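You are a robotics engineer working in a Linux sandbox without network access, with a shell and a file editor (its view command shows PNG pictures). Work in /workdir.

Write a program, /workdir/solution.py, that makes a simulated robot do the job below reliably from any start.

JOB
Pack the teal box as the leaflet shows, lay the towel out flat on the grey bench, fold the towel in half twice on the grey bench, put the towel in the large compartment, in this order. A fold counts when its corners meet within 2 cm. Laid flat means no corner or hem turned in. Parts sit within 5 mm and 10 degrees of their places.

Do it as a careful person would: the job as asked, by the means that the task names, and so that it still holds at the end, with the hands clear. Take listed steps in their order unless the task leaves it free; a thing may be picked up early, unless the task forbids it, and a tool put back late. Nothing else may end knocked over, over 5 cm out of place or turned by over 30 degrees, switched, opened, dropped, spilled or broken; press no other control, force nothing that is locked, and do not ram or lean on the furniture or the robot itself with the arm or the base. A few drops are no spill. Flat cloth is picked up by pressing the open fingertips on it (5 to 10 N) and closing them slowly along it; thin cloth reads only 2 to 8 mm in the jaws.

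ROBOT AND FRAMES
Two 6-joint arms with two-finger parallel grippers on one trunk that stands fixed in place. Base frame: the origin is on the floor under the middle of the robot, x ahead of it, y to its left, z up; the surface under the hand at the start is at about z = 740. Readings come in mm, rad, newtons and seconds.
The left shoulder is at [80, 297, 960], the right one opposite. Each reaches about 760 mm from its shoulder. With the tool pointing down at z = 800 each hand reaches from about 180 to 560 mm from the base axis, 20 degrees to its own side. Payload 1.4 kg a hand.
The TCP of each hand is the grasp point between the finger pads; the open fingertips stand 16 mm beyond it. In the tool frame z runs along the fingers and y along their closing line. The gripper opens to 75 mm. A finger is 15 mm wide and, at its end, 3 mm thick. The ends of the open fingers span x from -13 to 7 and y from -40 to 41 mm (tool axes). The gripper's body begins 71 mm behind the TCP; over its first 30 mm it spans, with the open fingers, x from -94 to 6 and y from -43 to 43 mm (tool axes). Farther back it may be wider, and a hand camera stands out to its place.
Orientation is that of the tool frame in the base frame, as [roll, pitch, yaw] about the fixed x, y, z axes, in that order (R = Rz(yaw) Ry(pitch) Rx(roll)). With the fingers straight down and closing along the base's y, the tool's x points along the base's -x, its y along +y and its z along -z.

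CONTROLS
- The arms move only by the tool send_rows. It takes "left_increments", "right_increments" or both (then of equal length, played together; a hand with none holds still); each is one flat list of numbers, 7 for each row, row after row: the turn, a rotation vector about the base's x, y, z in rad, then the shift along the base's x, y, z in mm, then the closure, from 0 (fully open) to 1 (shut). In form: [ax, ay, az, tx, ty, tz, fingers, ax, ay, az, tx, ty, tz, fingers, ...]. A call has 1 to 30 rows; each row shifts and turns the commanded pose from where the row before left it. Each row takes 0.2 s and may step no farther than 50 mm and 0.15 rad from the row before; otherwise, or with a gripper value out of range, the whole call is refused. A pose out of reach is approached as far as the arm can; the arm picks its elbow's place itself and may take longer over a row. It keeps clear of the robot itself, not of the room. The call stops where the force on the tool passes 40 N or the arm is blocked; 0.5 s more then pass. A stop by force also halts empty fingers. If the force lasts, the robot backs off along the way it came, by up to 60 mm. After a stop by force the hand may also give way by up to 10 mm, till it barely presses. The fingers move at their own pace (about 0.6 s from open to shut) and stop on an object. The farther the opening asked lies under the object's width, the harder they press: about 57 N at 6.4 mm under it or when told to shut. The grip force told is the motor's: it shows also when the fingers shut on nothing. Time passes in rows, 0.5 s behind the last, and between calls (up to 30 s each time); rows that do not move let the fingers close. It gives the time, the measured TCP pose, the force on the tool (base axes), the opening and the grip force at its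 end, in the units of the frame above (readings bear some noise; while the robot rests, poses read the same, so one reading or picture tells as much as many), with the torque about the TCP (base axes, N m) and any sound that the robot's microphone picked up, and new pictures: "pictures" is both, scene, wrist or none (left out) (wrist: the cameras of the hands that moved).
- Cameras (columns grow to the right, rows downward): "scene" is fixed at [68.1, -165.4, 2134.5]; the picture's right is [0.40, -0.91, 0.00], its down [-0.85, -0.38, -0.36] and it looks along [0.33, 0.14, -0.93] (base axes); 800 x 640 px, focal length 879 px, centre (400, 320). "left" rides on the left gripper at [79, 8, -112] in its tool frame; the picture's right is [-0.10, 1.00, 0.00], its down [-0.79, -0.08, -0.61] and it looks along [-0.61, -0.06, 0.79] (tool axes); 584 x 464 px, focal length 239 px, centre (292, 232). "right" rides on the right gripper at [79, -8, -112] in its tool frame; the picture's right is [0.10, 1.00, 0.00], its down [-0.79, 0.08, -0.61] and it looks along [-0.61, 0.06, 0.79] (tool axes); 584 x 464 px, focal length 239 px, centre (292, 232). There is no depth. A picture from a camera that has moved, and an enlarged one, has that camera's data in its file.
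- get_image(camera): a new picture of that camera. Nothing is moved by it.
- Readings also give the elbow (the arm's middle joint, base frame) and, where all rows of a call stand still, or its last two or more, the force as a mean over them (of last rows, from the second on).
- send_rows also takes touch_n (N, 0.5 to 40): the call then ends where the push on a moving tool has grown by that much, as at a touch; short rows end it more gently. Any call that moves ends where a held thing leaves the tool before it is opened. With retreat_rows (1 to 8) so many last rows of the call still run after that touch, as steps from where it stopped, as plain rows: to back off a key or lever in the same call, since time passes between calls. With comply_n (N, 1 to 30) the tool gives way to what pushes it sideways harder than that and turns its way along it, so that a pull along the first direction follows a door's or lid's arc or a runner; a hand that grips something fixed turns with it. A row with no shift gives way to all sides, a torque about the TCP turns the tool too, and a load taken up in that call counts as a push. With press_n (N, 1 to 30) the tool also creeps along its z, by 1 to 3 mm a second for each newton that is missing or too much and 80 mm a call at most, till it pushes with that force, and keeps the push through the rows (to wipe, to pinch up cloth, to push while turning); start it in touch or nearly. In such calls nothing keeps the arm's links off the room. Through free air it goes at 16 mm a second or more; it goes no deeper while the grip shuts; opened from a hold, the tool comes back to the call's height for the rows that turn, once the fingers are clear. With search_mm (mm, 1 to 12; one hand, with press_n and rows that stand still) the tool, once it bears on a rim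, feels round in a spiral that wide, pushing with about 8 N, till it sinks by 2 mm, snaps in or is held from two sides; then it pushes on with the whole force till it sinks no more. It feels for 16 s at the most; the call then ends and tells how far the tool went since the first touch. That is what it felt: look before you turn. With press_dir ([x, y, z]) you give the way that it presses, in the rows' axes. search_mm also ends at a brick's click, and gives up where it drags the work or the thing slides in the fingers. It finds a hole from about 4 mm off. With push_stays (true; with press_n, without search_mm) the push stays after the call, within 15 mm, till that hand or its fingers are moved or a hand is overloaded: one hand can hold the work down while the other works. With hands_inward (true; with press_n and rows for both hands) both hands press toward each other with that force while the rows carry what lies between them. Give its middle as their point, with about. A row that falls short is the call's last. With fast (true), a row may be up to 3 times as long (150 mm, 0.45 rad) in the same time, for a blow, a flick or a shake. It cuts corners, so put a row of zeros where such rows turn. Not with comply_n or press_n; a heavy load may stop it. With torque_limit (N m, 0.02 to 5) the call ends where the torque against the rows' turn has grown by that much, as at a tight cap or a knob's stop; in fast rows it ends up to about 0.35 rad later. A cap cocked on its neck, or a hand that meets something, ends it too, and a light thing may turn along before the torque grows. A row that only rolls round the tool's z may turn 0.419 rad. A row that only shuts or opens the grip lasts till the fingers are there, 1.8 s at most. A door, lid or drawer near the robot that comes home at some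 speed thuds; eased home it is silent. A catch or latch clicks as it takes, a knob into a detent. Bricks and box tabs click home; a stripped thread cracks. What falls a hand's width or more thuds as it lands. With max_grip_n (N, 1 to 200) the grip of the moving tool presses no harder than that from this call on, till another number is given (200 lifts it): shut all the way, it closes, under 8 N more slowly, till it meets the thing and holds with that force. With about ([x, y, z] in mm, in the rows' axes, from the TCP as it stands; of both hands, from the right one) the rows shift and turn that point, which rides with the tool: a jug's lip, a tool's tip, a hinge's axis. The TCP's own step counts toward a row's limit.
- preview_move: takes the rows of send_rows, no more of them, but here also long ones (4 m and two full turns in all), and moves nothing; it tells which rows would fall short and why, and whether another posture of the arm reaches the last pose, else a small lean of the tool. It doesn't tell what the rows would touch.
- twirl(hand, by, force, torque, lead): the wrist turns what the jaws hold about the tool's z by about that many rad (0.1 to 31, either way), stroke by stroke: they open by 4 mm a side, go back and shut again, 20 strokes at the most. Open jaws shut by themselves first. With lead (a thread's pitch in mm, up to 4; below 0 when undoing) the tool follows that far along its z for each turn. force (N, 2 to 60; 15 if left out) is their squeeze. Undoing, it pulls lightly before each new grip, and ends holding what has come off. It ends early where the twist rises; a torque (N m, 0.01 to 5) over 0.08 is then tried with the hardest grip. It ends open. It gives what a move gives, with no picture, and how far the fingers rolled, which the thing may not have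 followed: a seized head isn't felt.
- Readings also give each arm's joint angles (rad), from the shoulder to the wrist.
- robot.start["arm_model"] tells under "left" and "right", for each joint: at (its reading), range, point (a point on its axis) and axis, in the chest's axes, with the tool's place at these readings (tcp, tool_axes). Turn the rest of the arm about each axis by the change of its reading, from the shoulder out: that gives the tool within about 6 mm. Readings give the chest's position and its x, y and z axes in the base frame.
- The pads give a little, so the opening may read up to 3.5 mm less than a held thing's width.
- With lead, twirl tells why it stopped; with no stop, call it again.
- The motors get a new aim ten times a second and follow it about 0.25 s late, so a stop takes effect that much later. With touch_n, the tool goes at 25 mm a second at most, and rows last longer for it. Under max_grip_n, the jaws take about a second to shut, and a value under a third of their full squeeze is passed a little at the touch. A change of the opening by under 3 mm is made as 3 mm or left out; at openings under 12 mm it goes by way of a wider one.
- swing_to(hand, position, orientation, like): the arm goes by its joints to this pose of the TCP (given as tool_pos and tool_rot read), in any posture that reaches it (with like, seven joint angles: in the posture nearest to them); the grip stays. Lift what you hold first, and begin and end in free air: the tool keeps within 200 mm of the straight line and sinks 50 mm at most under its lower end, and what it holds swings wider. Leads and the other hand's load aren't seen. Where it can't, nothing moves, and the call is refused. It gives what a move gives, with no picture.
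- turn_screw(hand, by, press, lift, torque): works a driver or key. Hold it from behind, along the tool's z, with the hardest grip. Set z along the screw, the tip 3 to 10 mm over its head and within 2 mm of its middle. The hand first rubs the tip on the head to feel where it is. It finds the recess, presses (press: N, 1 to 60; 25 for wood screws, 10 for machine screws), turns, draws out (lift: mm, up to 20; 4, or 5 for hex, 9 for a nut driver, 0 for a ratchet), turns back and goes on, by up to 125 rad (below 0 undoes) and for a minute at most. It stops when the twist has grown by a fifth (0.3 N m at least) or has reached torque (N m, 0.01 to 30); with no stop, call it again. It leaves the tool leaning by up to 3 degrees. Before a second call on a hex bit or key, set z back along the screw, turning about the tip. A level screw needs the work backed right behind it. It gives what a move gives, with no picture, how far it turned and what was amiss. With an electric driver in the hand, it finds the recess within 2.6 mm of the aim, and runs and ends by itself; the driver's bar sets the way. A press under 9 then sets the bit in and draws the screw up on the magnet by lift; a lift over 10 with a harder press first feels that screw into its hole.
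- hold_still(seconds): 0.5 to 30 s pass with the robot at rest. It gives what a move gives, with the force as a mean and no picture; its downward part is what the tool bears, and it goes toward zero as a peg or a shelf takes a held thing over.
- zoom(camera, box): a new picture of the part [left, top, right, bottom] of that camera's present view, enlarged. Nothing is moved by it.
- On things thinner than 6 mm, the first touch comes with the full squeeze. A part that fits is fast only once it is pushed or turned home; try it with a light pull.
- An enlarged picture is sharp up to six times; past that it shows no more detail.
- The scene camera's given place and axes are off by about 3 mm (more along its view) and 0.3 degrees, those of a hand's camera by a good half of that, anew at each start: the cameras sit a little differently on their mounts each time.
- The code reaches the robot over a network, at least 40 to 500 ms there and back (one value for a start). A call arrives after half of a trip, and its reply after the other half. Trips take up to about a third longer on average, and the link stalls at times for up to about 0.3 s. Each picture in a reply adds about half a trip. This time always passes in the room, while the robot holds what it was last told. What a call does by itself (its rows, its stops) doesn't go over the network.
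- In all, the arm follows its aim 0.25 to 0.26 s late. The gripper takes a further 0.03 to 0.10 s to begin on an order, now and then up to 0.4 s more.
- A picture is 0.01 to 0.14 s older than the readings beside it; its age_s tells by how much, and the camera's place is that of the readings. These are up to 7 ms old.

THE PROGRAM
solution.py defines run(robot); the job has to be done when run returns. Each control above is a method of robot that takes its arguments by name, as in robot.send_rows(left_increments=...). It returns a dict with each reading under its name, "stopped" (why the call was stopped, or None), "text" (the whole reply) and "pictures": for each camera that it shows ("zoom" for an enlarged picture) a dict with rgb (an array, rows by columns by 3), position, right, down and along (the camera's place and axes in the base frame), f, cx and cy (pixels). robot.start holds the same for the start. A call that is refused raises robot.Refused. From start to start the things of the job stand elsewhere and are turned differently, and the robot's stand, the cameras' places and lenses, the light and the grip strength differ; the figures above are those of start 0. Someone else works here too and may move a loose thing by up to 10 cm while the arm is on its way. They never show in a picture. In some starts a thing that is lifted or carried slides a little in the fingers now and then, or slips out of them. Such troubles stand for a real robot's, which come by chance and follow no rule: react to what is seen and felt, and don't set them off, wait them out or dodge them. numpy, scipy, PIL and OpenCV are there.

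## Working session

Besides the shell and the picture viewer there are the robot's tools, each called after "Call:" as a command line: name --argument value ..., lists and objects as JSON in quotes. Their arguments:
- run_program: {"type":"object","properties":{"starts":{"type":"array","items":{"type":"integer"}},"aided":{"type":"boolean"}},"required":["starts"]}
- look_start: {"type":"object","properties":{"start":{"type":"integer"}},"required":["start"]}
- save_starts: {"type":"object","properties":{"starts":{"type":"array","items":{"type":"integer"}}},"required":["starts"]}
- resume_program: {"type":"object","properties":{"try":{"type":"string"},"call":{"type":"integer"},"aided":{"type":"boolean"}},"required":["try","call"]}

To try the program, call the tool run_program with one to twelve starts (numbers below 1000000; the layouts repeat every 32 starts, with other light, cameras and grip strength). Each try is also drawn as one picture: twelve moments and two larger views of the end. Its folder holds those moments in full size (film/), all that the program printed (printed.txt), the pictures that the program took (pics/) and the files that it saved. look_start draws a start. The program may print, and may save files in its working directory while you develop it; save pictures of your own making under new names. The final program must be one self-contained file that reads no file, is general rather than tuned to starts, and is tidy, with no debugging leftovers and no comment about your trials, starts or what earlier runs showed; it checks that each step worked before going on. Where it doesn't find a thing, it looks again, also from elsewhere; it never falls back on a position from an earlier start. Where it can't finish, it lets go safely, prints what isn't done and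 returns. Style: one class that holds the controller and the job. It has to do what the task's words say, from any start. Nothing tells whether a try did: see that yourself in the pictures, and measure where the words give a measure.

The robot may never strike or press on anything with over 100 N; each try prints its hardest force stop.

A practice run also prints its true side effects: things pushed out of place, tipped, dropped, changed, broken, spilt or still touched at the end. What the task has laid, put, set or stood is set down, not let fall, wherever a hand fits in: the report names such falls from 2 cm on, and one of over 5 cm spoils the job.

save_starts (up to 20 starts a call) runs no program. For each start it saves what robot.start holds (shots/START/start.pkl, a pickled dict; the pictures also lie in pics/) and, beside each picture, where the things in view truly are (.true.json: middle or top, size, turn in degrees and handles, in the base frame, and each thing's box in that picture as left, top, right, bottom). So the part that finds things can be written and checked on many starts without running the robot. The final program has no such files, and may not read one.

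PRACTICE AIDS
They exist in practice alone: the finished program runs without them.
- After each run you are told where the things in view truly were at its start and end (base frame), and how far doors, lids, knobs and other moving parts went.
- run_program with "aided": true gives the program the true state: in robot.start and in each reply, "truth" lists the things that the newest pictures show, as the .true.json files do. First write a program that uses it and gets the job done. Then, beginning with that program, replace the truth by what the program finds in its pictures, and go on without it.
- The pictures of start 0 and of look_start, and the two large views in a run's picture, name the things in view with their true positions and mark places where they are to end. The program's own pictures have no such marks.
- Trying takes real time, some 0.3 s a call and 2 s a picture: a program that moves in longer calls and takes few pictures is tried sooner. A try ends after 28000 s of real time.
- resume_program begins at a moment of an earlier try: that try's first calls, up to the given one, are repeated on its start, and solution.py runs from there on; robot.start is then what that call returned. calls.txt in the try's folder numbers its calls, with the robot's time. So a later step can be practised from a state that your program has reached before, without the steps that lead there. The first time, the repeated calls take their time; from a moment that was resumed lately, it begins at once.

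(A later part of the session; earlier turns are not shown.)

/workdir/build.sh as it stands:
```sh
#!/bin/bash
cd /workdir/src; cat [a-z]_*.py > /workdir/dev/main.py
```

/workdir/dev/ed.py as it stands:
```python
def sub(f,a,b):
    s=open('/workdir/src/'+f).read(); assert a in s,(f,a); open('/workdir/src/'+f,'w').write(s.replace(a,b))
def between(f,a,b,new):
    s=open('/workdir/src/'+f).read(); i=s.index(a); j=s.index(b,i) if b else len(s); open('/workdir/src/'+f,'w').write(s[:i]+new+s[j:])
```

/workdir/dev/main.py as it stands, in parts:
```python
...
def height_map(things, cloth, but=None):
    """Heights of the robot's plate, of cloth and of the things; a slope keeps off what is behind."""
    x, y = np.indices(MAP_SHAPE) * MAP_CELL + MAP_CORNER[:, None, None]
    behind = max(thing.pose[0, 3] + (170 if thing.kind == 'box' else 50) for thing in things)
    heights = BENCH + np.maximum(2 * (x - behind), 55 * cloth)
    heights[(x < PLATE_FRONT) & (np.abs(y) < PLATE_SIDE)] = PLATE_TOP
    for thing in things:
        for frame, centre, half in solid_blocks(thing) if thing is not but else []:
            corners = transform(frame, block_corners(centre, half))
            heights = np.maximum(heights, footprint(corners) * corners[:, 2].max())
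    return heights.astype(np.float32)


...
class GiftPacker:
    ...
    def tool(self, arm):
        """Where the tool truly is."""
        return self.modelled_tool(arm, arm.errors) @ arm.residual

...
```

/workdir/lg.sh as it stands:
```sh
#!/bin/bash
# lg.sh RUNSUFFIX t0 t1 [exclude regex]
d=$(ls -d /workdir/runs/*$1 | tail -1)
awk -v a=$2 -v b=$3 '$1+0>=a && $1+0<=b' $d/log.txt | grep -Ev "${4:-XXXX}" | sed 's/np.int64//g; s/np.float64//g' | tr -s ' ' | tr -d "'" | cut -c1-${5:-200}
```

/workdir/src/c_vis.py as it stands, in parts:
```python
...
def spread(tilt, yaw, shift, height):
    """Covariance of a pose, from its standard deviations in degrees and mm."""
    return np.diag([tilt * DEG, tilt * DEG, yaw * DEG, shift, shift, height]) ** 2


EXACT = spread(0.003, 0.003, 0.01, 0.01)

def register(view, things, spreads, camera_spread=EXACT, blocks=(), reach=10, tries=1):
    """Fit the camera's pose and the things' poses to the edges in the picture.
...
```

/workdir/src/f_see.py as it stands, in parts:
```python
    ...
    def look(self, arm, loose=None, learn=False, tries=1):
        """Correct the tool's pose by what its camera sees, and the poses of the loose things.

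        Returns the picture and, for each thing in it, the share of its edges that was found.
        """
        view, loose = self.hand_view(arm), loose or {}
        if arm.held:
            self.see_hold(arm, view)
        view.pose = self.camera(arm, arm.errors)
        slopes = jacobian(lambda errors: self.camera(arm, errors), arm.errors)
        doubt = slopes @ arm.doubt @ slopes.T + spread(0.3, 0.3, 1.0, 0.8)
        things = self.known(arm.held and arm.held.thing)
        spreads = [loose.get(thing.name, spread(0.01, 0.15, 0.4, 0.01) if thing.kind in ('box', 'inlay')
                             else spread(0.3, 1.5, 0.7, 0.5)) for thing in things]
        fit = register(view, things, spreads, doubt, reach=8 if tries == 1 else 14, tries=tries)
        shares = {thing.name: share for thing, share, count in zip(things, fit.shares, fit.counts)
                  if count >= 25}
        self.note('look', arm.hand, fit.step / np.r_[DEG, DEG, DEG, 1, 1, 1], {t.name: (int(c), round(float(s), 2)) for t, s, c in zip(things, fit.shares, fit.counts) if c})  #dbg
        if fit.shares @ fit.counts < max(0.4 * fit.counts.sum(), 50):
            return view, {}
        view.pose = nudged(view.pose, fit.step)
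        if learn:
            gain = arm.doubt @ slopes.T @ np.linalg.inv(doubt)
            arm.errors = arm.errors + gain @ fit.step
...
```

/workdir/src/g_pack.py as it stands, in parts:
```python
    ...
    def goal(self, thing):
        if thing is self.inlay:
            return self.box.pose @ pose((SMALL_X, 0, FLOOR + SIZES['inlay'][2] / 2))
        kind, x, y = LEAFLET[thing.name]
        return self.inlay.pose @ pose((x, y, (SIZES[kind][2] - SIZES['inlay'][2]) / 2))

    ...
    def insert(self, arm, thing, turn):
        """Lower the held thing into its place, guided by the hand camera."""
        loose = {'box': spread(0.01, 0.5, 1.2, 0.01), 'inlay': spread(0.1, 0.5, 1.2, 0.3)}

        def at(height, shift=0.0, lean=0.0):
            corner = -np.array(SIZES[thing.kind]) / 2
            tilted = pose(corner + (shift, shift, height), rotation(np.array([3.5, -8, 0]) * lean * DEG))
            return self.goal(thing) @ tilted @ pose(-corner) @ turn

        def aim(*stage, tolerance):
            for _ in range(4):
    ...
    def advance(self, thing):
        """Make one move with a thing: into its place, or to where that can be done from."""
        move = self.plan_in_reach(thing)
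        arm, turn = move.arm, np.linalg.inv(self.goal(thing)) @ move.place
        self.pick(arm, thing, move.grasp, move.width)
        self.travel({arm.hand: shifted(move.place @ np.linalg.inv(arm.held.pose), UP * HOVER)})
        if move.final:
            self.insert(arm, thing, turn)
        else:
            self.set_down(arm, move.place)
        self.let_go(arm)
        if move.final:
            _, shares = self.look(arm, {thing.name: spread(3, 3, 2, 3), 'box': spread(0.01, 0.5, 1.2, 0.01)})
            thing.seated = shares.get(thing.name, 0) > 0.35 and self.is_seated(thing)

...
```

```bash
cd /workdir; python - <<'E'
import sys; sys.path.insert(0,'dev')
from ed import *
between('f_see.py',"        fit = register(view, things, spreads, doubt, reach=8","        shares = {",'''        for tries in (tries, tries + 8):
            fit = register(view, things, spreads, doubt, reach=8 if tries == 1 else 14, tries=tries)
            if (fit.shares > 0.45)[fit.counts >= 25].all():
                break
''')
sub('f_see.py',"""        if arm.held:
            arm.held.thing.pose = tool @ arm.held.pose
""","""        for thing in things:
            if thing.seated and thing is not self.inlay:
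                thing.pose = self.goal(thing)
        if arm.held:
            arm.held.thing.pose = tool @ arm.held.pose
""")
sub('g_pack.py',"loose = {'box': spread(0.01, 0.5, 1.2, 0.01), 'inlay': spread(0.1, 0.5, 1.2, 0.3)}","loose = {'box': SHOVED, 'inlay': SHOVED}")
sub('g_pack.py',"{thing.name: spread(3, 3, 2, 3), 'box': spread(0.01, 0.5, 1.2, 0.01)}","{'box': SHOVED, 'inlay': SHOVED, thing.name: spread(3, 3, 2, 3)}")
sub('c_vis.py',"EXACT = spread(0.003, 0.003, 0.01, 0.01)","EXACT, SHOVED = spread(0.003, 0.003, 0.01, 0.01), spread(0.01, 0.8, 2.5, 0.01)")
sub('g_pack.py',"""        if arm.held:
            arm.held.thing.pose = self.tool(arm) @ arm.held.pose
        arm.held = None
""","""        if arm.held:
            arm.held.thing.pose = self.tool(arm) @ arm.held.pose
        arm.held = None
""")
E
./build.sh
```

```text
(no output)
```

Call:
run_program --starts '[7,1,0]'

```text
start 7: the program ran to its end; ended at 646 s after 398 calls; force stops 0; side effects: none; picture: runs/015_start7/film.png
truly, at the start (base frame, mm): foam inlay middle [506.0, 109.0, 750.0], turned -90.0 degrees; orange lotion bottle middle [280.0, 64.0, 772.0], turned -130.0 degrees; blue lotion bottle middle [610.0, 125.0, 772.0], turned -174.0 degrees; green lotion bottle middle [241.0, 158.0, 772.0], turned 166.0 degrees; red lotion bottle middle [305.0, 135.0, 772.0], turned -177.0 degrees; purple wrapped soap middle [350.0, 165.0, 762.0], turned -90.0 degrees; pink wrapped soap middle [385.0, 103.0, 762.0], turned -7.0 degrees; cream wrapped soap middle [412.0, 181.0, 762.0], turned 151.0 degrees; towel middle [370.0, -147.0, 762.0], its own corners [[283.0, -89.0, 760.0], [412.0, -129.0, 742.0], [396.0, -69.0, 743.0], [277.0, -243.0, 743.0]], 26% lying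 open; grey bench top [545.0, -280.0, 740.0], turned -90.0 degrees; large compartment top [342.0, 330.0, 744.0], turned -90.0 degrees; teal box middle [390.0, 330.0, 758.0], turned -90.0 degrees; yellow t-shirt middle [447.0, -490.0, 762.0], its own corners (two of the hem, then the upper outer ends) [[396.0, -513.0, 743.0], [451.0, -484.0, 742.0], [479.0, -552.0, 741.0], [403.0, -375.0, 741.0]], the middle of its top edge [492.0, -455.0, 742.0], 22% lying open
truly, at the end (base frame, mm): foam inlay middle [493.0, 334.0, 754.0], turned -89.0 degrees; orange lotion bottle middle [513.0, 406.0, 776.0], turned -26.0 degrees; blue lotion bottle middle [513.0, 358.0, 776.0], turned 156.0 degrees; green lotion bottle middle [514.0, 310.0, 776.0], turned -44.0 degrees; red lotion bottle middle [515.0, 264.0, 776.0], turned -162.0 degrees; purple wrapped soap middle [350.0, 165.0, 762.0], turned -90.0 degrees; pink wrapped soap middle [385.0, 103.0, 762.0], turned -7.0 degrees; cream wrapped soap middle [472.0, 271.0, 766.0], turned 90.0 degrees; towel middle [370.0, -147.0, 762.0], its own corners [[283.0, -89.0, 760.0], [412.0, -129.0, 742.0], [396.0, -69.0, 743.0], [277.0, -243.0, 743.0]], 26% lying open; grey bench top [545.0, -280.0, 740.0], turned -90.0 degrees; large compartment top [344.0, 331.0, 744.0], turned -89.0 degrees; teal box middle [392.0, 332.0, 758.0], turned -89.0 degrees; gift box leaflet middle [758.0, 145.0, 873.0], turned -92.0 degrees; pink sample box middle [395.0, 555.0, 748.0], turned 0.0 degrees; yellow t-shirt middle [447.0, -490.0, 762.0], its own corners (two of the hem, then the upper outer ends) [[396.0, -513.0, 743.0], [451.0, -484.0, 742.0], [479.0, -552.0, 741.0], [403.0, -375.0, 741.0]], the middle of its top edge [492.0, -455.0, 742.0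], 22% lying open; white mailer right inner wall middle [260.0, 571.0, 741.0], turned to 0.0 degrees (shut 90.0, open 0.0)
truly, parts that move: white mailer right outer wall turns from 90 (shut) to 0 (open) degrees: -0 at the start, -0 to -0 on the way, -0 at the end; white mailer right back ear turns from 90 (shut) to 0 (open) degrees: 0 at the start, 0 to 0 on the way, 0 at the end; white mailer back wall turns from 90 (shut) to 0 (open) degrees: -0 at the start, -0 to -0 on the way, -0 at the end; white mailer right lid wing turns from 90 (shut) to 0 (open) degrees: 0 at the start, 0 to 0 on the way, 0 at the end; white mailer right wall top turns from 90 (shut) to 0 (open) degrees: 0 at the start, 0 to 0 on the way, 0 at the end; white mailer right inner wall turns from 90 (shut) to 0 (open) degrees: 0 at the start, 0 to 0 on the way, 0 at the end; white mailer right front ear turns from 90 (shut) to 0 (open) degrees: -0 at the start, -0 to -0 on the way, -0 at the end; white mailer front wall turns from 90 (shut) to 0 (open) degrees: 0 at the start, 0 to 0 on the way, 0 at the end
the cream is not where it was
the cream is not where it was
the cream is not where it was
the cream is not where it was
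the cream is not where it was
Setback('the cream is not in its place') <FrameSummary file /workdir/dev/main.py, line 1342 in pack>

start 1: the program ran to its end; ended at 1437 s after 868 calls; force stops 0; side effects: none; picture: runs/015_start1/film.png
truly, at the start (base frame, mm): foam inlay middle [609.0, 97.0, 750.0], turned -83.0 degrees; orange lotion bottle middle [320.0, 7.0, 772.0], turned -13.0 degrees; blue lotion bottle middle [515.0, 74.0, 772.0], turned -130.0 degrees; green lotion bottle middle [488.0, 140.0, 772.0], turned 9.0 degrees; red lotion bottle middle [395.0, 97.0, 772.0], turned 72.0 degrees; purple wrapped soap middle [434.0, 173.0, 762.0], turned -12.0 degrees; pink wrapped soap middle [322.0, 150.0, 762.0], turned 94.0 degrees; cream wrapped soap middle [367.0, 169.0, 762.0], turned -87.0 degrees; towel middle [447.0, -83.0, 762.0], its own corners [[423.0, -16.0, 775.0], [490.0, -78.0, 742.0], [474.0, -8.0, 743.0], [332.0, -158.0, 743.0]], 24% lying open; grey bench top [645.0, -280.0, 740.0], turned -90.0 degrees; large compartment top [442.0, 330.0, 744.0], turned -90.0 degrees; teal box middle [490.0, 330.0, 758.0], turned -90.0 degrees
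truly, at the end (base frame, mm): foam inlay middle [589.0, 329.0, 754.0], turned -90.0 degrees; orange lotion bottle middle [611.0, 399.0, 776.0], turned 2.0 degrees; blue lotion bottle middle [611.0, 351.0, 776.0], turned -99.0 degrees; green lotion bottle middle [611.0, 306.0, 776.0], turned -159.0 degrees; red lotion bottle middle [611.0, 259.0, 776.0], turned 70.0 degrees; purple wrapped soap middle [573.0, 391.0, 774.0], turned 90.0 degrees; pink wrapped soap middle [566.0, 330.0, 766.0], turned 89.0 degrees; cream wrapped soap middle [566.0, 266.0, 766.0], turned -90.0 degrees; towel middle [447.0, -83.0, 762.0], its own corners [[423.0, -16.0, 775.0], [490.0, -78.0, 742.0], [474.0, -8.0, 743.0], [332.0, -158.0, 743.0]], 24% lying open; grey bench top [645.0, -280.0, 740.0], turned -90.0 degrees; large compartment top [440.0, 330.0, 744.0], turned -90.0 degrees; teal box middle [488.0, 330.0, 758.0], turned -90.0 degrees; pink sample box middle [495.0, 555.0, 748.0], turned 0.0 degrees; gift box leaflet middle [836.0, 94.0, 873.0], turned -101.0 degrees; mailer leaflet middle [794.0, 760.0, 873.0], turned -90.0 degrees
truly, parts that move: white mailer right inner wall turns from 90 (shut) to 0 (open) degrees: 0 at the start, 0 to 0 on the way, 0 at the end; white mailer right lid wing turns from 90 (shut) to 0 (open) degrees: 0 at the start, 0 to 0 on the way, 0 at the end; white mailer tuck flap turns from 90 (shut) to 0 (open) degrees: -0 at the start, -0 to -0 on the way, -0 at the end; white mailer right wall top turns from 90 (shut) to 0 (open) degrees: 0 at the start, 0 to 0 on the way, 0 at the end; white mailer right back ear turns from 90 (shut) to 0 (open) degrees: 0 at the start, 0 to 0 on the way, 0 at the end; white mailer right front ear turns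 from 90 (shut) to 0 (open) degrees: -0 at the start, -0 to -0 on the way, -0 at the end; white mailer front wall turns from 90 (shut) to 0 (open) degrees: 0 at the start, 0 to 0 on the way, 0 at the end; white mailer right outer wall turns from 90 (shut) to 0 (open) degrees: -0 at the start, -0 to -0 on the way, -0 at the end
the green does not go into its place
the green does not go into its place
the purple does not go into its place
no hand reaches the purple
no hand reaches the purple
no hand reaches the purple
no hand reaches the purple
the purple is not where it was
Setback('the purple is not in its place') <FrameSummary file /workdir/dev/main.py, line 1342 in pack>

start 0: the program ran to its end; ended at 561 s after 333 calls; force stops 0; side effects: none; picture: runs/015_start0/film.png
truly, at the start (base frame, mm): foam inlay middle [635.0, 134.0, 750.0], turned 85.0 degrees; orange lotion bottle middle [376.0, 214.0, 772.0], turned 136.0 degrees; blue lotion bottle middle [534.0, 235.0, 772.0], turned -24.0 degrees; green lotion bottle middle [272.0, 22.0, 772.0], turned -104.0 degrees; red lotion bottle middle [483.0, 174.0, 772.0], turned 137.0 degrees; purple wrapped soap middle [333.0, 145.0, 762.0], turned 62.0 degrees; pink wrapped soap middle [491.0, 114.0, 762.0], turned 138.0 degrees; cream wrapped soap middle [290.0, 210.0, 762.0], turned 22.0 degrees; towel middle [428.0, -43.0, 762.0], its own corners [[413.0, 33.0, 766.0], [473.0, -33.0, 743.0], [455.0, 34.0, 743.0], [333.0, -156.0, 744.0]], 27% lying open; grey bench top [595.0, -230.0, 740.0], turned -90.0 degrees; large compartment top [392.0, 380.0, 744.0], turned -90.0 degrees; teal box middle [440.0, 380.0, 758.0], turned -90.0 degrees; pink sample box middle [445.0, 605.0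, 748.0], turned 0.0 degrees; white mailer right inner wall middle [310.0, 621.0, 741.0], turned to 0.0 degrees (shut 90.0, open 0.0)
truly, at the end (base frame, mm): foam inlay middle [549.0, 380.0, 754.0], turned -90.0 degrees; orange lotion bottle middle [376.0, 214.0, 772.0], turned 136.0 degrees; blue lotion bottle middle [534.0, 235.0, 772.0], turned -24.0 degrees; green lotion bottle middle [584.0, 356.0, 782.0], turned -42.0 degrees; red lotion bottle middle [572.0, 309.0, 776.0], turned 147.0 degrees; purple wrapped soap middle [333.0, 145.0, 762.0], turned 62.0 degrees; pink wrapped soap middle [491.0, 114.0, 762.0], turned 138.0 degrees; cream wrapped soap middle [290.0, 210.0, 762.0], turned 22.0 degrees; towel middle [428.0, -43.0, 762.0], its own corners [[413.0, 33.0, 766.0], [473.0, -33.0, 743.0], [455.0, 34.0, 743.0], [333.0, -156.0, 744.0]], 27% lying open; grey bench top [595.0, -230.0, 740.0], turned -90.0 degrees; large compartment top [400.0, 379.0, 744.0], turned -90.0 degrees; white mailer right inner wall middle [310.0, 621.0, 741.0], turned to 0.0 degrees (shut 90.0, open 0.0); white mailer right wall top middle [310.0, 655.0, 741.0], turned to 0.0 degrees (shut 90.0, open 0.0); white mailer right outer wall middle [310.0, 690.0, 741.0], turned to -0.0 degrees (shut 90.0, open 0.0); white mailer right back ear middle [396.0, 700.0, 741.0], turned to 0.0 degrees (shut 90.0, open 0.0); pink sample box middle [445.0, 605.0, 748.0], turned 0.0 degrees
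truly, parts that move: white mailer right inner wall turns from 90 (shut) to 0 (open) degrees: 0 at the start, 0 to 0 on the way, 0 at the end; white mailer right wall top turns from 90 (shut) to 0 (open) degrees: 0 at the start, 0 to 0 on the way, 0 at the end; white mailer right outer wall turns from 90 (shut) to 0 (open) degrees: -0 at the start, -0 to -0 on the way, -0 at the end; white mailer right back ear turns from 90 (shut) to 0 (open) degrees: 0 at the start, 0 to 0 on the way, 0 at the end; white mailer right lid wing turns from 90 (shut) to 0 (open) degrees: 0 at the start, 0 to 0 on the way, 0 at the end; white mailer right front ear turns from 90 (shut) to 0 (open) degrees: -0 at the start, -0 to -0 on the way, -0 at the end; white mailer front wall turns from 90 (shut) to 0 (open) degrees: 0 at the start, 0 to 0 on the way, 0 at the end
the green does not go into its place
no hand reaches the green
no hand reaches the green
no hand reaches the green
no hand reaches the green
no hand reaches the green
Setback('the green is not in its place') <FrameSummary file /workdir/dev/main.py, line 1342 in pack>
```

```bash
cd /workdir; grep -E "seat|SETBACK|not in" runs/015_start{7,1,0}/log.txt | cut -d/ -f2- | cut -c1-110 | tr -s ' '; echo; ./lg.sh 015_start0 330 420 'track|errors|preview' 130 | sed 's/{.*//'
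```

```text
015_start7/log.txt:131 seat inlay [ 1.11 1.18 -0.25] 0.29
015_start7/log.txt:191 seat red [-0.97 1.73 2.26] 2.72
015_start7/log.txt:248 seat green [-2.54 0.66 4.17] 2.98
015_start7/log.txt:320 not in [-0.08 -0.09 2.68 7.98 6.45 22.2 ]
015_start7/log.txt:348 seat green [-2.73 0.06 3.06] 2.72
015_start7/log.txt:394 not in [-0.15 -0.24 -0.55 0.3 1.02 5.81]
015_start7/log.txt:422 seat blue [-3.15 0.58 2.97] 2.57
015_start7/log.txt:473 not in [-0.02 -0.14 1.82 0.05 -0.61 3.25]
015_start7/log.txt:506 seat orange [-1.33 0.13 3.76] 2.92
015_start7/log.txt:560 not in [-0.01 -0.04 -0. 1.62 0.04 20.15]
015_start7/log.txt:591 seat cream [-3.09 0.8 5.42] 1.69
015_start7/log.txt:602 SETBACK the cream is not where it was
015_start7/log.txt:613 SETBACK the cream is not where it was
015_start7/log.txt:624 SETBACK the cream is not where it was
015_start7/log.txt:635 SETBACK the cream is not where it was
015_start7/log.txt:646 SETBACK the cream is not where it was
015_start7/log.txt: raise Setback(f'the {name} is not in its place')
015_start7/log.txt:main.Setback: the cream is not in its place
015_start1/log.txt:151 seat inlay [ 2.53 0.19 -0.14] 0.47
015_start1/log.txt:236 seat red [0.98 0.34 2. ] 3.51
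015_start1/log.txt:312 not in [ 0.01 -0.04 0.52 -3.64 0.71 6.92]
015_start1/log.txt:349 not in [ 0. -0.03 0.53 3.53 -0.21 23.13]
015_start1/log.txt:373 not in [-0.01 -0.02 0.52 5.54 -2.02 23.35]
015_start1/log.txt:430 not in [-0.01 -0.15 0.52 1.04 -0.96 23.68]
015_start1/log.txt:432 SETBACK the green does not go into its place
015_start1/log.txt:497 not in [ 0.03 0.01 -1.05 4.14 -1.27 19.31]
015_start1/log.txt:525 not in [ 0.11 0.24 -1.06 2.07 -2.75 9.46]
015_start1/log.txt:572 not in [-0.06 -0.13 -1.06 6.7 -3.78 27.08]
015_start1/log.txt:610 not in [-0.07 -0.14 -1.06 8.79 -7.54 27.59]
015_start1/log.txt:612 SETBACK the green does not go into its place
015_start1/log.txt:686 not in [-0.02 0.17 -1.03 5.5 -4.86 -2.17]
015_start1/log.txt:740 seat green [ 1.31 -0.6 -0.59] 2.86
015_start1/log.txt:818 not in [-0. -0.04 0.52 4.15 0.55 21.74]
015_start1/log.txt:856 seat blue [-5.38 0.38 5.94] 2.79
015_start1/log.txt:918 seat blue [-3.5 -0.02 3.72] 1.75
015_start1/log.txt:1013 seat orange [ 1.18 -0.41 1.63] 3.67
015_start1/log.txt:1095 not in [-0.01 -0.03 -0.01 6.13 -2.62 19.4 ]
015_start1/log.txt:1122 seat cream [-1.71 -0.54 1.23] 0.54
015_start1/log.txt:1210 not in [ 0. -0.02 0. 4.1 -0.75 19.71]
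015_start1/log.txt:1240 seat pink [ 1.42 0.47 -0.51] 0.17
015_start1/log.txt:1311 not in [-0.07 -0. 3.14 7.25 -0.81 18.84]
015_start1/log.txt:1335 not in [-0.07 0.02 3.13 6.08 -0.34 16.06]
015_start1/log.txt:1360 not in [ 0.04 0.02 -3.14 4.44 0.54 16.28]
015_start1/log.txt:1398 not in [-0.03 0. 3.14 0.6 -1.49 16.4 ]
015_start1/log.txt:1402 SETBACK the purple does not go into its place
015_start1/log.txt:1411 SETBACK no hand reaches the purple
015_start1/log.txt:1411 SETBACK no hand reaches the purple
015_start1/log.txt:1411 SETBACK no hand reaches the purple
015_start1/log.txt:1411 SETBACK no hand reaches the purple
015_start1/log.txt:1432 SETBACK the purple is not where it was
015_start1/log.txt: raise Setback(f'the {name} is not in its place')
015_start1/log.txt:main.Setback: the purple is not in its place
015_start0/log.txt:197 seat inlay [-0.48 1.35 -0.29] 0.39
015_start0/log.txt:264 not in [-0.02 -0.07 -0.11 5.62 -1.9 20.46]
015_start0/log.txt:299 seat red [-1.46 1.26 3.68] 2.85
015_start0/log.txt:384 not in [-0. -0.03 1.05 1.05 0.03 24.31]
015_start0/log.txt:432 not in [-0. -0.01 1.06 5.5 0.56 25.1 ]
015_start0/log.txt:490 not in [-0.02 -0.03 1.05 3.72 0.71 25.14]
015_start0/log.txt:545 not in [-0.01 0.01 1.06 -2.88 -1.2 5.11]
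015_start0/log.txt:548 SETBACK the green does not go into its place
015_start0/log.txt:556 SETBACK no hand reaches the green
015_start0/log.txt:556 SETBACK no hand reaches the green
015_start0/log.txt:556 SETBACK no hand reaches the green
015_start0/log.txt:556 SETBACK no hand reaches the green
015_start0/log.txt:556 SETBACK no hand reaches the green
015_start0/log.txt: raise Setback(f'the {name} is not in its place')
015_start0/log.txt:main.Setback: the green is not in its place

332 hold 109 0.8 [ 0.12 -0.42 0.07 0.04 -0.03 -0.19] 25.2
332 look left [-0.26 0.17 -0.03 -0.66 -0.35 -0.39] 
335 settle [4.]
336 settle [3.4]
338 settle [2.6]
339 settle [3.]
341 settle [2.3]
342 hold 118 0.45 [-0.96 1.18 0.22 1.01 0.37 -0.43] 25.2
342 hold 130 0.69 [-0.5 2.89 3.23 5.25 1.11 -6.1 ] 25.2
342 look left [-0.31 0.22 -0.08 -0.8 -0.39 -0.54] 
344 settle [7.4]
346 settle [3.4]
348 settle [3.]
349 settle [3.3]
351 settle [1.6]
352 hold 131 0.42 [ 1.52 -0.13 -0.36 0.18 -1.08 -0.28] 25.2
352 hold 122 0.75 [-0.39 -4.22 0.73 -1.15 0.08 -0.44] 25.2
352 look left [-0.29 0.32 -0.08 -0.95 0.05 -0.25] 
352 settle [4.5]
354 settle [5.4]
356 settle [7.7]
358 settle [8.1]
359 settle [8.6]
360 hold 122 0.68 [ 0.4 -0.21 -0.05 -0.05 -0.14 -0.08] 25.2
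360 look left [-0.35 0.33 -0.03 -0.63 0.29 0.04] 
362 settle [6.8]
364 settle [5.9]
365 settle [4.1]
367 settle [2.2]
368 settle [2.4]
370 settle [4.9]
371 settle [4.9]
373 settle [4.6]
374 stage (20,) 4.74 [ 0.08 -0.33 -0.03 0.29 0.14 4.6 ] [ 0.5 -0.2 2.4]
376 settle [8.8]
377 settle [8.7]
379 settle [8.9]
380 stage (16,) 8.98 [ 0.26 -0.7 0. 1.57 -0.01 8.52] [0.4 0.7 5.4]
382 stage (9,) 15.43 [ 0.18 -0.83 0.02 1.83 0.93 14.95] [ 0. -0.5 8.1]
384 stage (0,) 23.48 [ 0.16 -1.36 -0.06 2.64 0.64 22.77] [-0.4 -1.2 14.8]
384 hold 124 0.72 [-0.2 -0.02 0.02 0.1 0.13 -0.21] 25.2
384 look left [-0.34 0.12 -0.12 -1.38 -0.2 1.13] 
384 not in [-0. -0.03 1.05 1.05 0.03 24.31]
386 hold 130 0.62 [ 0.15 0.73 -0.12 0.61 -0. -0.49] 25.2
386 hold 139 0.68 [-0.69 4.8 0.51 3.76 0.55 -2.93] 25.2
386 look left [-0.39 0.24 -0.03 -0.39 0.44 -0.38] 
389 settle [4.9]
390 settle [3.1]
392 settle [3.1]
393 settle [1.9]
395 settle [1.7]
396 hold 141 0.6 [-0.08 1. 0.14 0.42 0.05 0.2 ] 25.2
396 hold 140 0.61 [ 3.48 -8.35 0.2 0.83 1.01 -5.7 ] 25.2
396 look left [-0.33 0.32 -0.08 -0.41 -0.08 0.01] 
398 settle [11.8]
400 settle [12.1]
401 settle [10.7]
403 settle [10.2]
404 settle [10.5]
406 hold 139 0.6 [-2.29 -0.32 0.47 -0.58 -1.2 0.47] 25.2
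406 hold 129 0.69 [-2.11 1.32 3.5 -2.44 -1.48 4.03] 25.2
406 look left [-0.34 0.25 -0.02 -2.36 -0.41 -0.28] 
406 settle [6.8]
410 settle [5.8]
411 settle [6.]
413 settle [6.]
414 settle [6.]
417 settle [9.2]
418 settle [9.8]
420 settle [9.5]
```

```bash
cd /workdir; wc -l src/*.py; cat build.sh mk.sh lg.sh; cat src/a_head.py src/b_geom.py
```

```text
   58 src/a_head.py
  281 src/b_geom.py
  297 src/c_vis.py
  112 src/d_plan.py
  197 src/e_ctl.py
  204 src/f_see.py
  194 src/g_pack.py
   14 src/z_run.py
 1357 total
#!/bin/bash
cd /workdir/src; cat [a-z]_*.py > /workdir/dev/main.py
#!/bin/bash
printf 'import sys\nsys.path.insert(0,"/workdir/dev")\nfrom %s import run\n' $1 > /workdir/solution.py; date
#!/bin/bash
# lg.sh RUNSUFFIX t0 t1 [exclude regex]
d=$(ls -d /workdir/runs/*$1 | tail -1)
awk -v a=$2 -v b=$3 '$1+0>=a && $1+0<=b' $d/log.txt | grep -Ev "${4:-XXXX}" | sed 's/np.int64//g; s/np.float64//g' | tr -s ' ' | tr -d "'" | cut -c1-${5:-200}
"""Pack the bath gift box, then lay out, fold and stow the towel.

Lengths are in mm and angles in rad. A pose is a 4 x 4 matrix in the base frame, as the scene
camera sees it. The arms' readings are corrected with what the hand cameras see of the box.
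"""
import contextlib
import itertools
from types import SimpleNamespace as Record

import cv2
import numpy as np

DEG = np.pi / 180
UP = np.array([0.0, 0.0, 1.0])
HANDS = ('left', 'right')
BENCH = 740.0

# The robot.
OPEN, GRIP_FORCE = 75.0, 22.0
FRICTION_LAG = np.array([0.3, 1.25, 0.9, 0.85, 0.85, 0.75]) * DEG
JOINT_GIVE = np.array([0.4, 0.07, 0.04, 0.04, 0.2, 0.15])
GIVE_RANGE = np.array([0.35, 3.0, 3.0, 3.0, 0.9, 0.9]) * DEG
# A one-row pulse moves a joint by PULSE_GAIN times what it has over the joint's breakaway.
BREAKAWAY = np.array([[0.95, 2.75, 1.55, 1.2, 1.25, 1.1], [0.95, 1.9, 1.2, 1.05, 1.25, 1.1]]) * DEG
PULSE_GAIN = np.array([0.5, 0.68, 0.6, 0.5, 0.38, 0.38])
STEADY = np.array([0.05, 0.06, 0.07, 0.1, 0.12, 0.2]) * DEG
PLATE_FRONT, PLATE_SIDE, PLATE_TOP = 162.0, 430.0, 852.0
FINGER_OUTLINE = [(7, 16, 3), (-7, 16, 3), (7, 4, 5), (-13, 4, 5), (7, -10, 8), (-21, -10, 8),
                  (7, -25, 11), (-31, -25, 11), (7, -40, 14), (-45, -40, 14), (7, -55, 18),
                  (-66, -55, 18)]
HOVER, TRAVEL_HEIGHT, SPARE = 70.0, 890.0, 14.0
# How far off the joint readings, the arm's base and the hand camera's mount may be.
ARM_DOUBT = np.r_[np.array([0.7, 0.7, 1.0, 3.0, 3.0, 3.0]) * DEG, 8, 8, 6, 1.7, 1.7, 1.7]

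# The map of the bench.
MAP_CORNER, MAP_CELL, MAP_SHAPE = np.array([60.0, -750.0]), 2.5, (320, 600)

# The gift set. In the box's and the inlay's frame x points to the far wall and y to the left.
BOX_SIZE, WALL, FLOOR = (302.0, 206.0, 36.0), 3.0, 4.0
DIVIDER_X, SMALL_X, LARGE_X = 53.5, 101.5, -48.0
SIZES = {'inlay': (90.0, 197.0, 20.0), 'bottle': (26.0, 26.0, 64.0), 'soap': (24.0, 42.0, 44.0)}
BAND = 4.5
HOLE_SIZES = {'bottle': (29.0, 29.0), 'soap': (27.0, 45.0)}
LEAFLET = {
    'red': ('bottle', 21.5, -70.5),
    'green': ('bottle', 21.5, -23.5),
    'blue': ('bottle', 21.5, 23.5),
    'orange': ('bottle', 21.5, 70.5),
    'cream': ('soap', -21.5, -63.0),
    'pink': ('soap', -21.5, 0.0),
    'purple': ('soap', -21.5, 63.0),
}
# Colours as log(red / green), log(blue / green), once the picture is white-balanced.
COLOURS = {
    'red': (0.68, 0.08), 'green': (-0.46, -0.24), 'blue': (-0.24, 0.47), 'orange': (0.58, -0.5),
    'cream': (0.065, -0.16), 'pink': (0.4, 0.15), 'purple': (0.41, 0.68), 'gold': (0.17, -0.7),
    'teal': (-0.8, 0.05), 'towel': (0.49, 0.21),
}


# ---------------------------------------------------------------- geometry

def unit(v):
    return v / (np.linalg.norm(v, axis=-1, keepdims=True) + 1e-12)


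def rotation(vector):
    return cv2.Rodrigues(np.array(vector, float))[0]


def rotation_vector(matrix):
    axis = (matrix - matrix.T)[[2, 0, 1], [1, 2, 0]] / 2
    cosine = (np.trace(matrix) - 1) / 2
    if cosine < -0.9:
        return cv2.Rodrigues(np.ascontiguousarray(matrix))[0].ravel()
    return unit(axis) * np.arctan2(np.linalg.norm(axis), cosine)


def pose(position=(0, 0, 0), turn=None):
    result = np.eye(4)
    result[:3, 3] = position
    if turn is not None:
        result[:3, :3] = turn
    return result


def level_pose(x, y, z, yaw=0.0):
    return pose((x, y, z), rotation(UP * yaw))


def tool_pose(position, yaw, tilt=0.0):
    """The tool with its fingers down, leaning by tilt toward the heading yaw."""
    return pose(position, rotation(UP * yaw) @ rotation((0, -tilt, 0)) @ np.diag([-1.0, 1, -1]))


def heading(vector):
    return np.arctan2(vector[1], vector[0])


def wrap(angle):
    return (angle + np.pi) % (2 * np.pi) - np.pi


def transform(frame, points):
    return np.asarray(points, float) @ frame[:3, :3].T + frame[:3, 3]


def shifted(frame, shift):
    return pose(frame[:3, 3] + shift, frame[:3, :3])


def nudged(frame, step):
    """The pose turned about its origin by step[:3] and shifted by step[3:], in base axes."""
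    return pose(frame[:3, 3] + step[3:], rotation(step[:3]) @ frame[:3, :3])


def gap(target, frame):
    """The step that nudges frame to target."""
    return np.r_[rotation_vector(target[:3, :3] @ frame[:3, :3].T), target[:3, 3] - frame[:3, 3]]


def line(start, end, step=30.0, turn=0.1):
    """Poses on the straight way from start (left out) to end."""
    way = gap(end, start)
    count = int(np.ceil(max(np.linalg.norm(way[3:]) / step, np.linalg.norm(way[:3]) / turn, 1)))
    return [nudged(start, way * (i + 1) / count) for i in range(count)]


def rectangle(x, y, length, width, z):
    signs = np.array([(-1, -1, 0), (1, -1, 0), (1, 1, 0), (-1, 1, 0)])
    return (x, y, z) + signs * (length / 2, width / 2, 0)


def ring(radius, z, count=24):
    angles = np.arange(count) * 2 * np.pi / count
    return np.c_[radius * np.cos(angles), radius * np.sin(angles), np.full(count, z)]


def block_corners(centre, half):
    return np.array(centre) + np.array(list(itertools.product((-1, 1), repeat=3))) * half


def along_outline(corners, spacing, closed=True):
    """Evenly spaced points on a polygon and its direction at each."""
    corners = np.vstack([corners, corners[:1]]) if closed else np.asarray(corners)
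    sides = np.diff(corners, axis=0)
    ends = np.r_[0, np.cumsum(np.linalg.norm(sides, axis=1))]
    at = np.arange(spacing / 2, ends[-1], spacing)
    side = np.searchsorted(ends, at) - 1
    directions = unit(sides[side])
    return corners[side] + directions * (at - ends[side])[:, None], directions


def jacobian(function, x, step=1e-4):
    """How the pose function(x) is nudged by each element of x."""
    here = function(x)
    return np.array([gap(function(x + step * e), here) / step for e in np.eye(len(x))]).T


# ---------------------------------------------------------------- kinematics

def measure_arm(model, chest):
    """Link lengths and joint ranges out of the robot's own arm model."""
    joints = [0, 1, 3, 4, 5, 6]
    points = np.array(model['point'])[joints] + chest
    axes = unit(np.array(model['axis'])[joints])
    upper, lower = points[2] - points[1], points[3] - points[2]
    wrist = points[4] + axes[4] * ((points[3] - points[4]) @ axes[4])
    return Record(
        base=np.r_[points[0, :2], points[1, 2]],
        side=np.sign(axes[0, 2]),
        limits=np.array(model['range'])[joints],
        lengths=np.linalg.norm([(points[1] - points[0]) * (1, 1, 0), upper, lower,
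                                wrist - points[3]], axis=1),
        straight=model['at'][3] - np.arccos(unit(upper) @ unit(lower)),
        reach=np.array(model['tool_axes']) @ (np.array(model['tcp']) + chest - wrist))


def forward(arm, q):
    """The tool's pose at the joint angles q."""
    out = np.array([np.cos(q[0]), arm.side * np.sin(q[0]), 0])
    pitches = np.array([np.pi / 2, q[1], q[1] + q[2] - arm.straight, q[1] + q[2] + q[3]])
    links = np.outer(np.sin(pitches), out) + np.outer(np.cos(pitches), UP)
    swing, roll = arm.side * (np.pi / 2 - q[4]), arm.side * q[5]
    across = np.array([-out[1], out[0], 0])
    z = links[3] * np.cos(swing) + across * np.sin(swing)
    x0 = out * np.cos(pitches[3]) - UP * np.sin(pitches[3])
    y0 = across * np.cos(swing) - links[3] * np.sin(swing)
    axes = np.array([x0 * np.cos(roll) + y0 * np.sin(roll),
                     y0 * np.cos(roll) - x0 * np.sin(roll), z]).T
    return pose(arm.base + arm.lengths @ links + axes @ arm.reach, axes)


def inverse(arm, tools):
    """Joint angles for one tool pose or an array of them; a straight elbow where out of reach."""
    x, z = tools[..., :3, 0], tools[..., :3, 2]
    wrist = tools[..., :3, 3] - tools[..., :3, :3] @ arm.reach - arm.base
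    yaw = np.arctan2(wrist[..., 1], wrist[..., 0])
    out = np.stack([np.cos(yaw), np.sin(yaw), 0 * yaw], -1)
    swing = np.arcsin(np.clip(np.cross(out, z)[..., 2], -1, 1))
    pitch = np.arctan2((z * out).sum(-1), z[..., 2]) % (2 * np.pi)
    offset, upper, lower, link = arm.lengths
    ahead = np.hypot(wrist[..., 0], wrist[..., 1]) - offset - link * np.sin(pitch)
    above = wrist[..., 2] - link * np.cos(pitch)
    cosine = (ahead ** 2 + above ** 2 - upper ** 2 - lower ** 2) / (2 * upper * lower)
    bend = np.arccos(np.clip(cosine, -1, 1))
    shoulder = (np.arctan2(ahead, above)
                - np.arctan2(lower * np.sin(bend), upper + lower * np.cos(bend)))
    elbow = bend + arm.straight
    x0 = out * np.cos(pitch)[..., None] - UP * np.sin(pitch)[..., None]
    roll = np.arctan2((np.cross(x0, x) * z).sum(-1), (x0 * x).sum(-1))
    return np.stack([arm.side * yaw, shoulder, elbow, pitch - shoulder - elbow,
                     np.pi / 2 - arm.side * swing, arm.side * roll], -1)


def joints_for(arm, tools):
    """Joint readings at which the tool truly has these poses."""
    tools = np.array(tools)
    tools[..., :3, 3] -= arm.errors[6:9]
    return inverse(arm, tools) - arm.errors[:6]


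def give(lead):
    """How far a motor's reading runs ahead of its joint when the command leads by this much."""
    return JOINT_GIVE * np.clip(lead, -GIVE_RANGE, GIVE_RANGE)


def slack(arm, q):
    """How far the joints are from their nearest end, or the elbow from being straight."""
    ends = np.minimum(q - arm.limits[:, 0], arm.limits[:, 1] - q).min(-1)
    return np.minimum(ends, (q[..., 2] - arm.straight - 0.2) / 3)


def hand_points(opening):
    """Points on the outside of the hand and its camera, in the tool frame."""
    fingers = [(x, side * (opening / 2 + share * thick), z) for x, z, thick in FINGER_OUTLINE
               for side in (-1, 1) for share in (0, 1)]
    body = itertools.product((6, -27, -60, -94), np.linspace(-56, 56, 8), (-71, -105))
    camera = block_corners((86, 0, -121), (15, 22, 15))
    boom = [(x, 0, -118) for x in (25, 45, 65)] + [(86, 0, -100), (104, 0, -121)]
    wrist = [(-44 + 45 * np.cos(a), 45 * np.sin(a), -165) for a in np.arange(8) * np.pi / 4]
    return np.vstack([fingers, list(body), camera, boom, wrist, [(-135, 0, -175)]])


def hand_blocks(tool, opening):
    """The hand as blocks (frame, centre, half size) that hide things from a camera."""
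    fingers = [(tool, (x, side * (opening / 2 + thick), z), (wide, thick + 1, long))
               for x, z, wide, thick, long in ((-2, 4, 10, 3, 13), (-14, -28, 22, 7, 19),
                                               (-43, -59, 50, 12, 12)) for side in (-1, 1)]
    return fingers + [(tool, (-44, 0, -125), (52, 62, 55))]


# ---------------------------------------------------------------- the things' shapes

def new_thing(name, kind, frame=None):
    return Record(name=name, kind=kind, pose=frame, seated=False)


def body_points(kind):
    """Points whose convex hull is the coloured body of a bottle or a soap."""
    if kind == 'bottle':
        return np.vstack([ring(11.5, -32), ring(13, -30), ring(13, 14), ring(9, 19.5)])
    inner = block_corners((0, 0, 0), np.array(SIZES['soap']) / 2 - 2.5)
    directions = [d for d in itertools.product((0, 1), repeat=3) if any(d)]
    return np.vstack([inner + 2.5 * np.sign(inner) * unit(np.array(d)) for d in directions])


def cap_points():
    return np.vstack([ring(8.5, 20.5), ring(8.5, 30.5), ring(7.3, 32)])


def solid_blocks(thing):
    """A thing as blocks (frame, centre, half size); a part's body comes first."""
    if thing.kind == 'box':
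        length, width, height = np.array(BOX_SIZE) / 2
        blocks = [((x, 0, height), (WALL / 2, width, height))
                  for x in (WALL / 2 - length, DIVIDER_X, length - WALL / 2)]
        blocks += [((0, side * (width - WALL / 2), height), (length, WALL / 2, height))
                   for side in (-1, 1)]
        blocks.append(((0, 0, FLOOR / 2), (length, width, FLOOR / 2)))
    elif thing.kind == 'bottle':
        blocks = [((0, 0, -7), (12.5, 12.5, 25)), ((0, 0, 25), (8.5, 8.5, 7))]
    else:
        blocks = [((0, 0, 0), np.array(SIZES[thing.kind]) / 2)]
    return [(thing.pose, centre, half) for centre, half in blocks]


def hidden(points, eye, blocks):
    """Which points the blocks hide from the eye."""
    result = np.zeros(len(points), bool)
    for frame, centre, half in blocks:
        origin = (eye - frame[:3, 3]) @ frame[:3, :3] - centre
        rays = (points - eye) @ frame[:3, :3] + 1e-9
        a, b = (-np.array(half) - origin) / rays, (np.array(half) - origin) / rays
        enter, leave = np.minimum(a, b).max(1), np.maximum(a, b).min(1)
        result |= (enter < leave) & (leave > 0) & (enter < 0.99)
    return result


def outlines(thing, view):
    """The thing's edges as (points, directions, colour), with that colour on their left."""
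    def silhouette(corners):
        pixels = project(view, transform(thing.pose, corners)).astype(np.float32)
        hull = cv2.convexHull(pixels, clockwise=True, returnPoints=False).ravel()
        return along_outline(corners[hull], 1.5)

    eye = transform(np.linalg.inv(thing.pose), view.pose[:3, 3])
    if thing.kind == 'box':
        length, width, height = BOX_SIZE
        rim = rectangle(0, 0, length, width, height)
        opening = rectangle(0, 0, length - 2 * WALL, width - 2 * WALL, height)[::-1]
        divider = rectangle(DIVIDER_X, 0, WALL, width - 2 * WALL, height)
        edges = [(along_outline(opening, 5), 'teal'), (along_outline(divider, 6), 'white')]
        for a, b in zip(rim, np.roll(rim, -1, 0)):
            drop = UP * height * ((eye - a) @ np.cross(b - a, UP) > 0)
            edges.append((along_outline([a - drop, b - drop], 5, closed=False), 'teal'))
    elif thing.kind == 'inlay':
        length, width, height = SIZES['inlay']
        loops = [rectangle(x, y, *HOLE_SIZES[kind], height / 2)[::-1]
                 for kind, x, y in LEAFLET.values()]
        loops.append(rectangle(0, 0, length, width, height / 2))
        edges = [(along_outline(loop, 3.5), 'white') for loop in loops]
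    elif thing.kind == 'bottle':
        points, directions = silhouette(body_points('bottle'))
        free = ~hidden(points, eye, [(pose(), (0, 0, 26), (9, 9, 7))])
        edges = [((points[free], directions[free]), thing.name), (silhouette(cap_points()), 'white')]
    else:
        points, directions = silhouette(body_points('soap'))
        free = np.abs(points[:, 1]) > BAND + 3
        edges = [((points[free], directions[free]), thing.name)]
        for axis, other in ((0, 2), (2, 0)):
            half, normal = np.array(SIZES['soap']) / 2, np.eye(3)[axis] * np.sign(eye[axis])
            if unit(eye - half * normal) @ normal > 0.3:
                for side in (-1, 1):
                    middle, run = half * normal + (0, side * BAND, 0), np.cross(normal, (0, side, 0))
                    ends = [middle + k * run * (half[other] - 3) for k in (-1, 1)]
                    edges.append((along_outline(ends, 2.5, closed=False), 'gold'))
    return [(transform(thing.pose, points), directions @ thing.pose[:3, :3].T, colour)
            for (points, directions), colour in edges]
```

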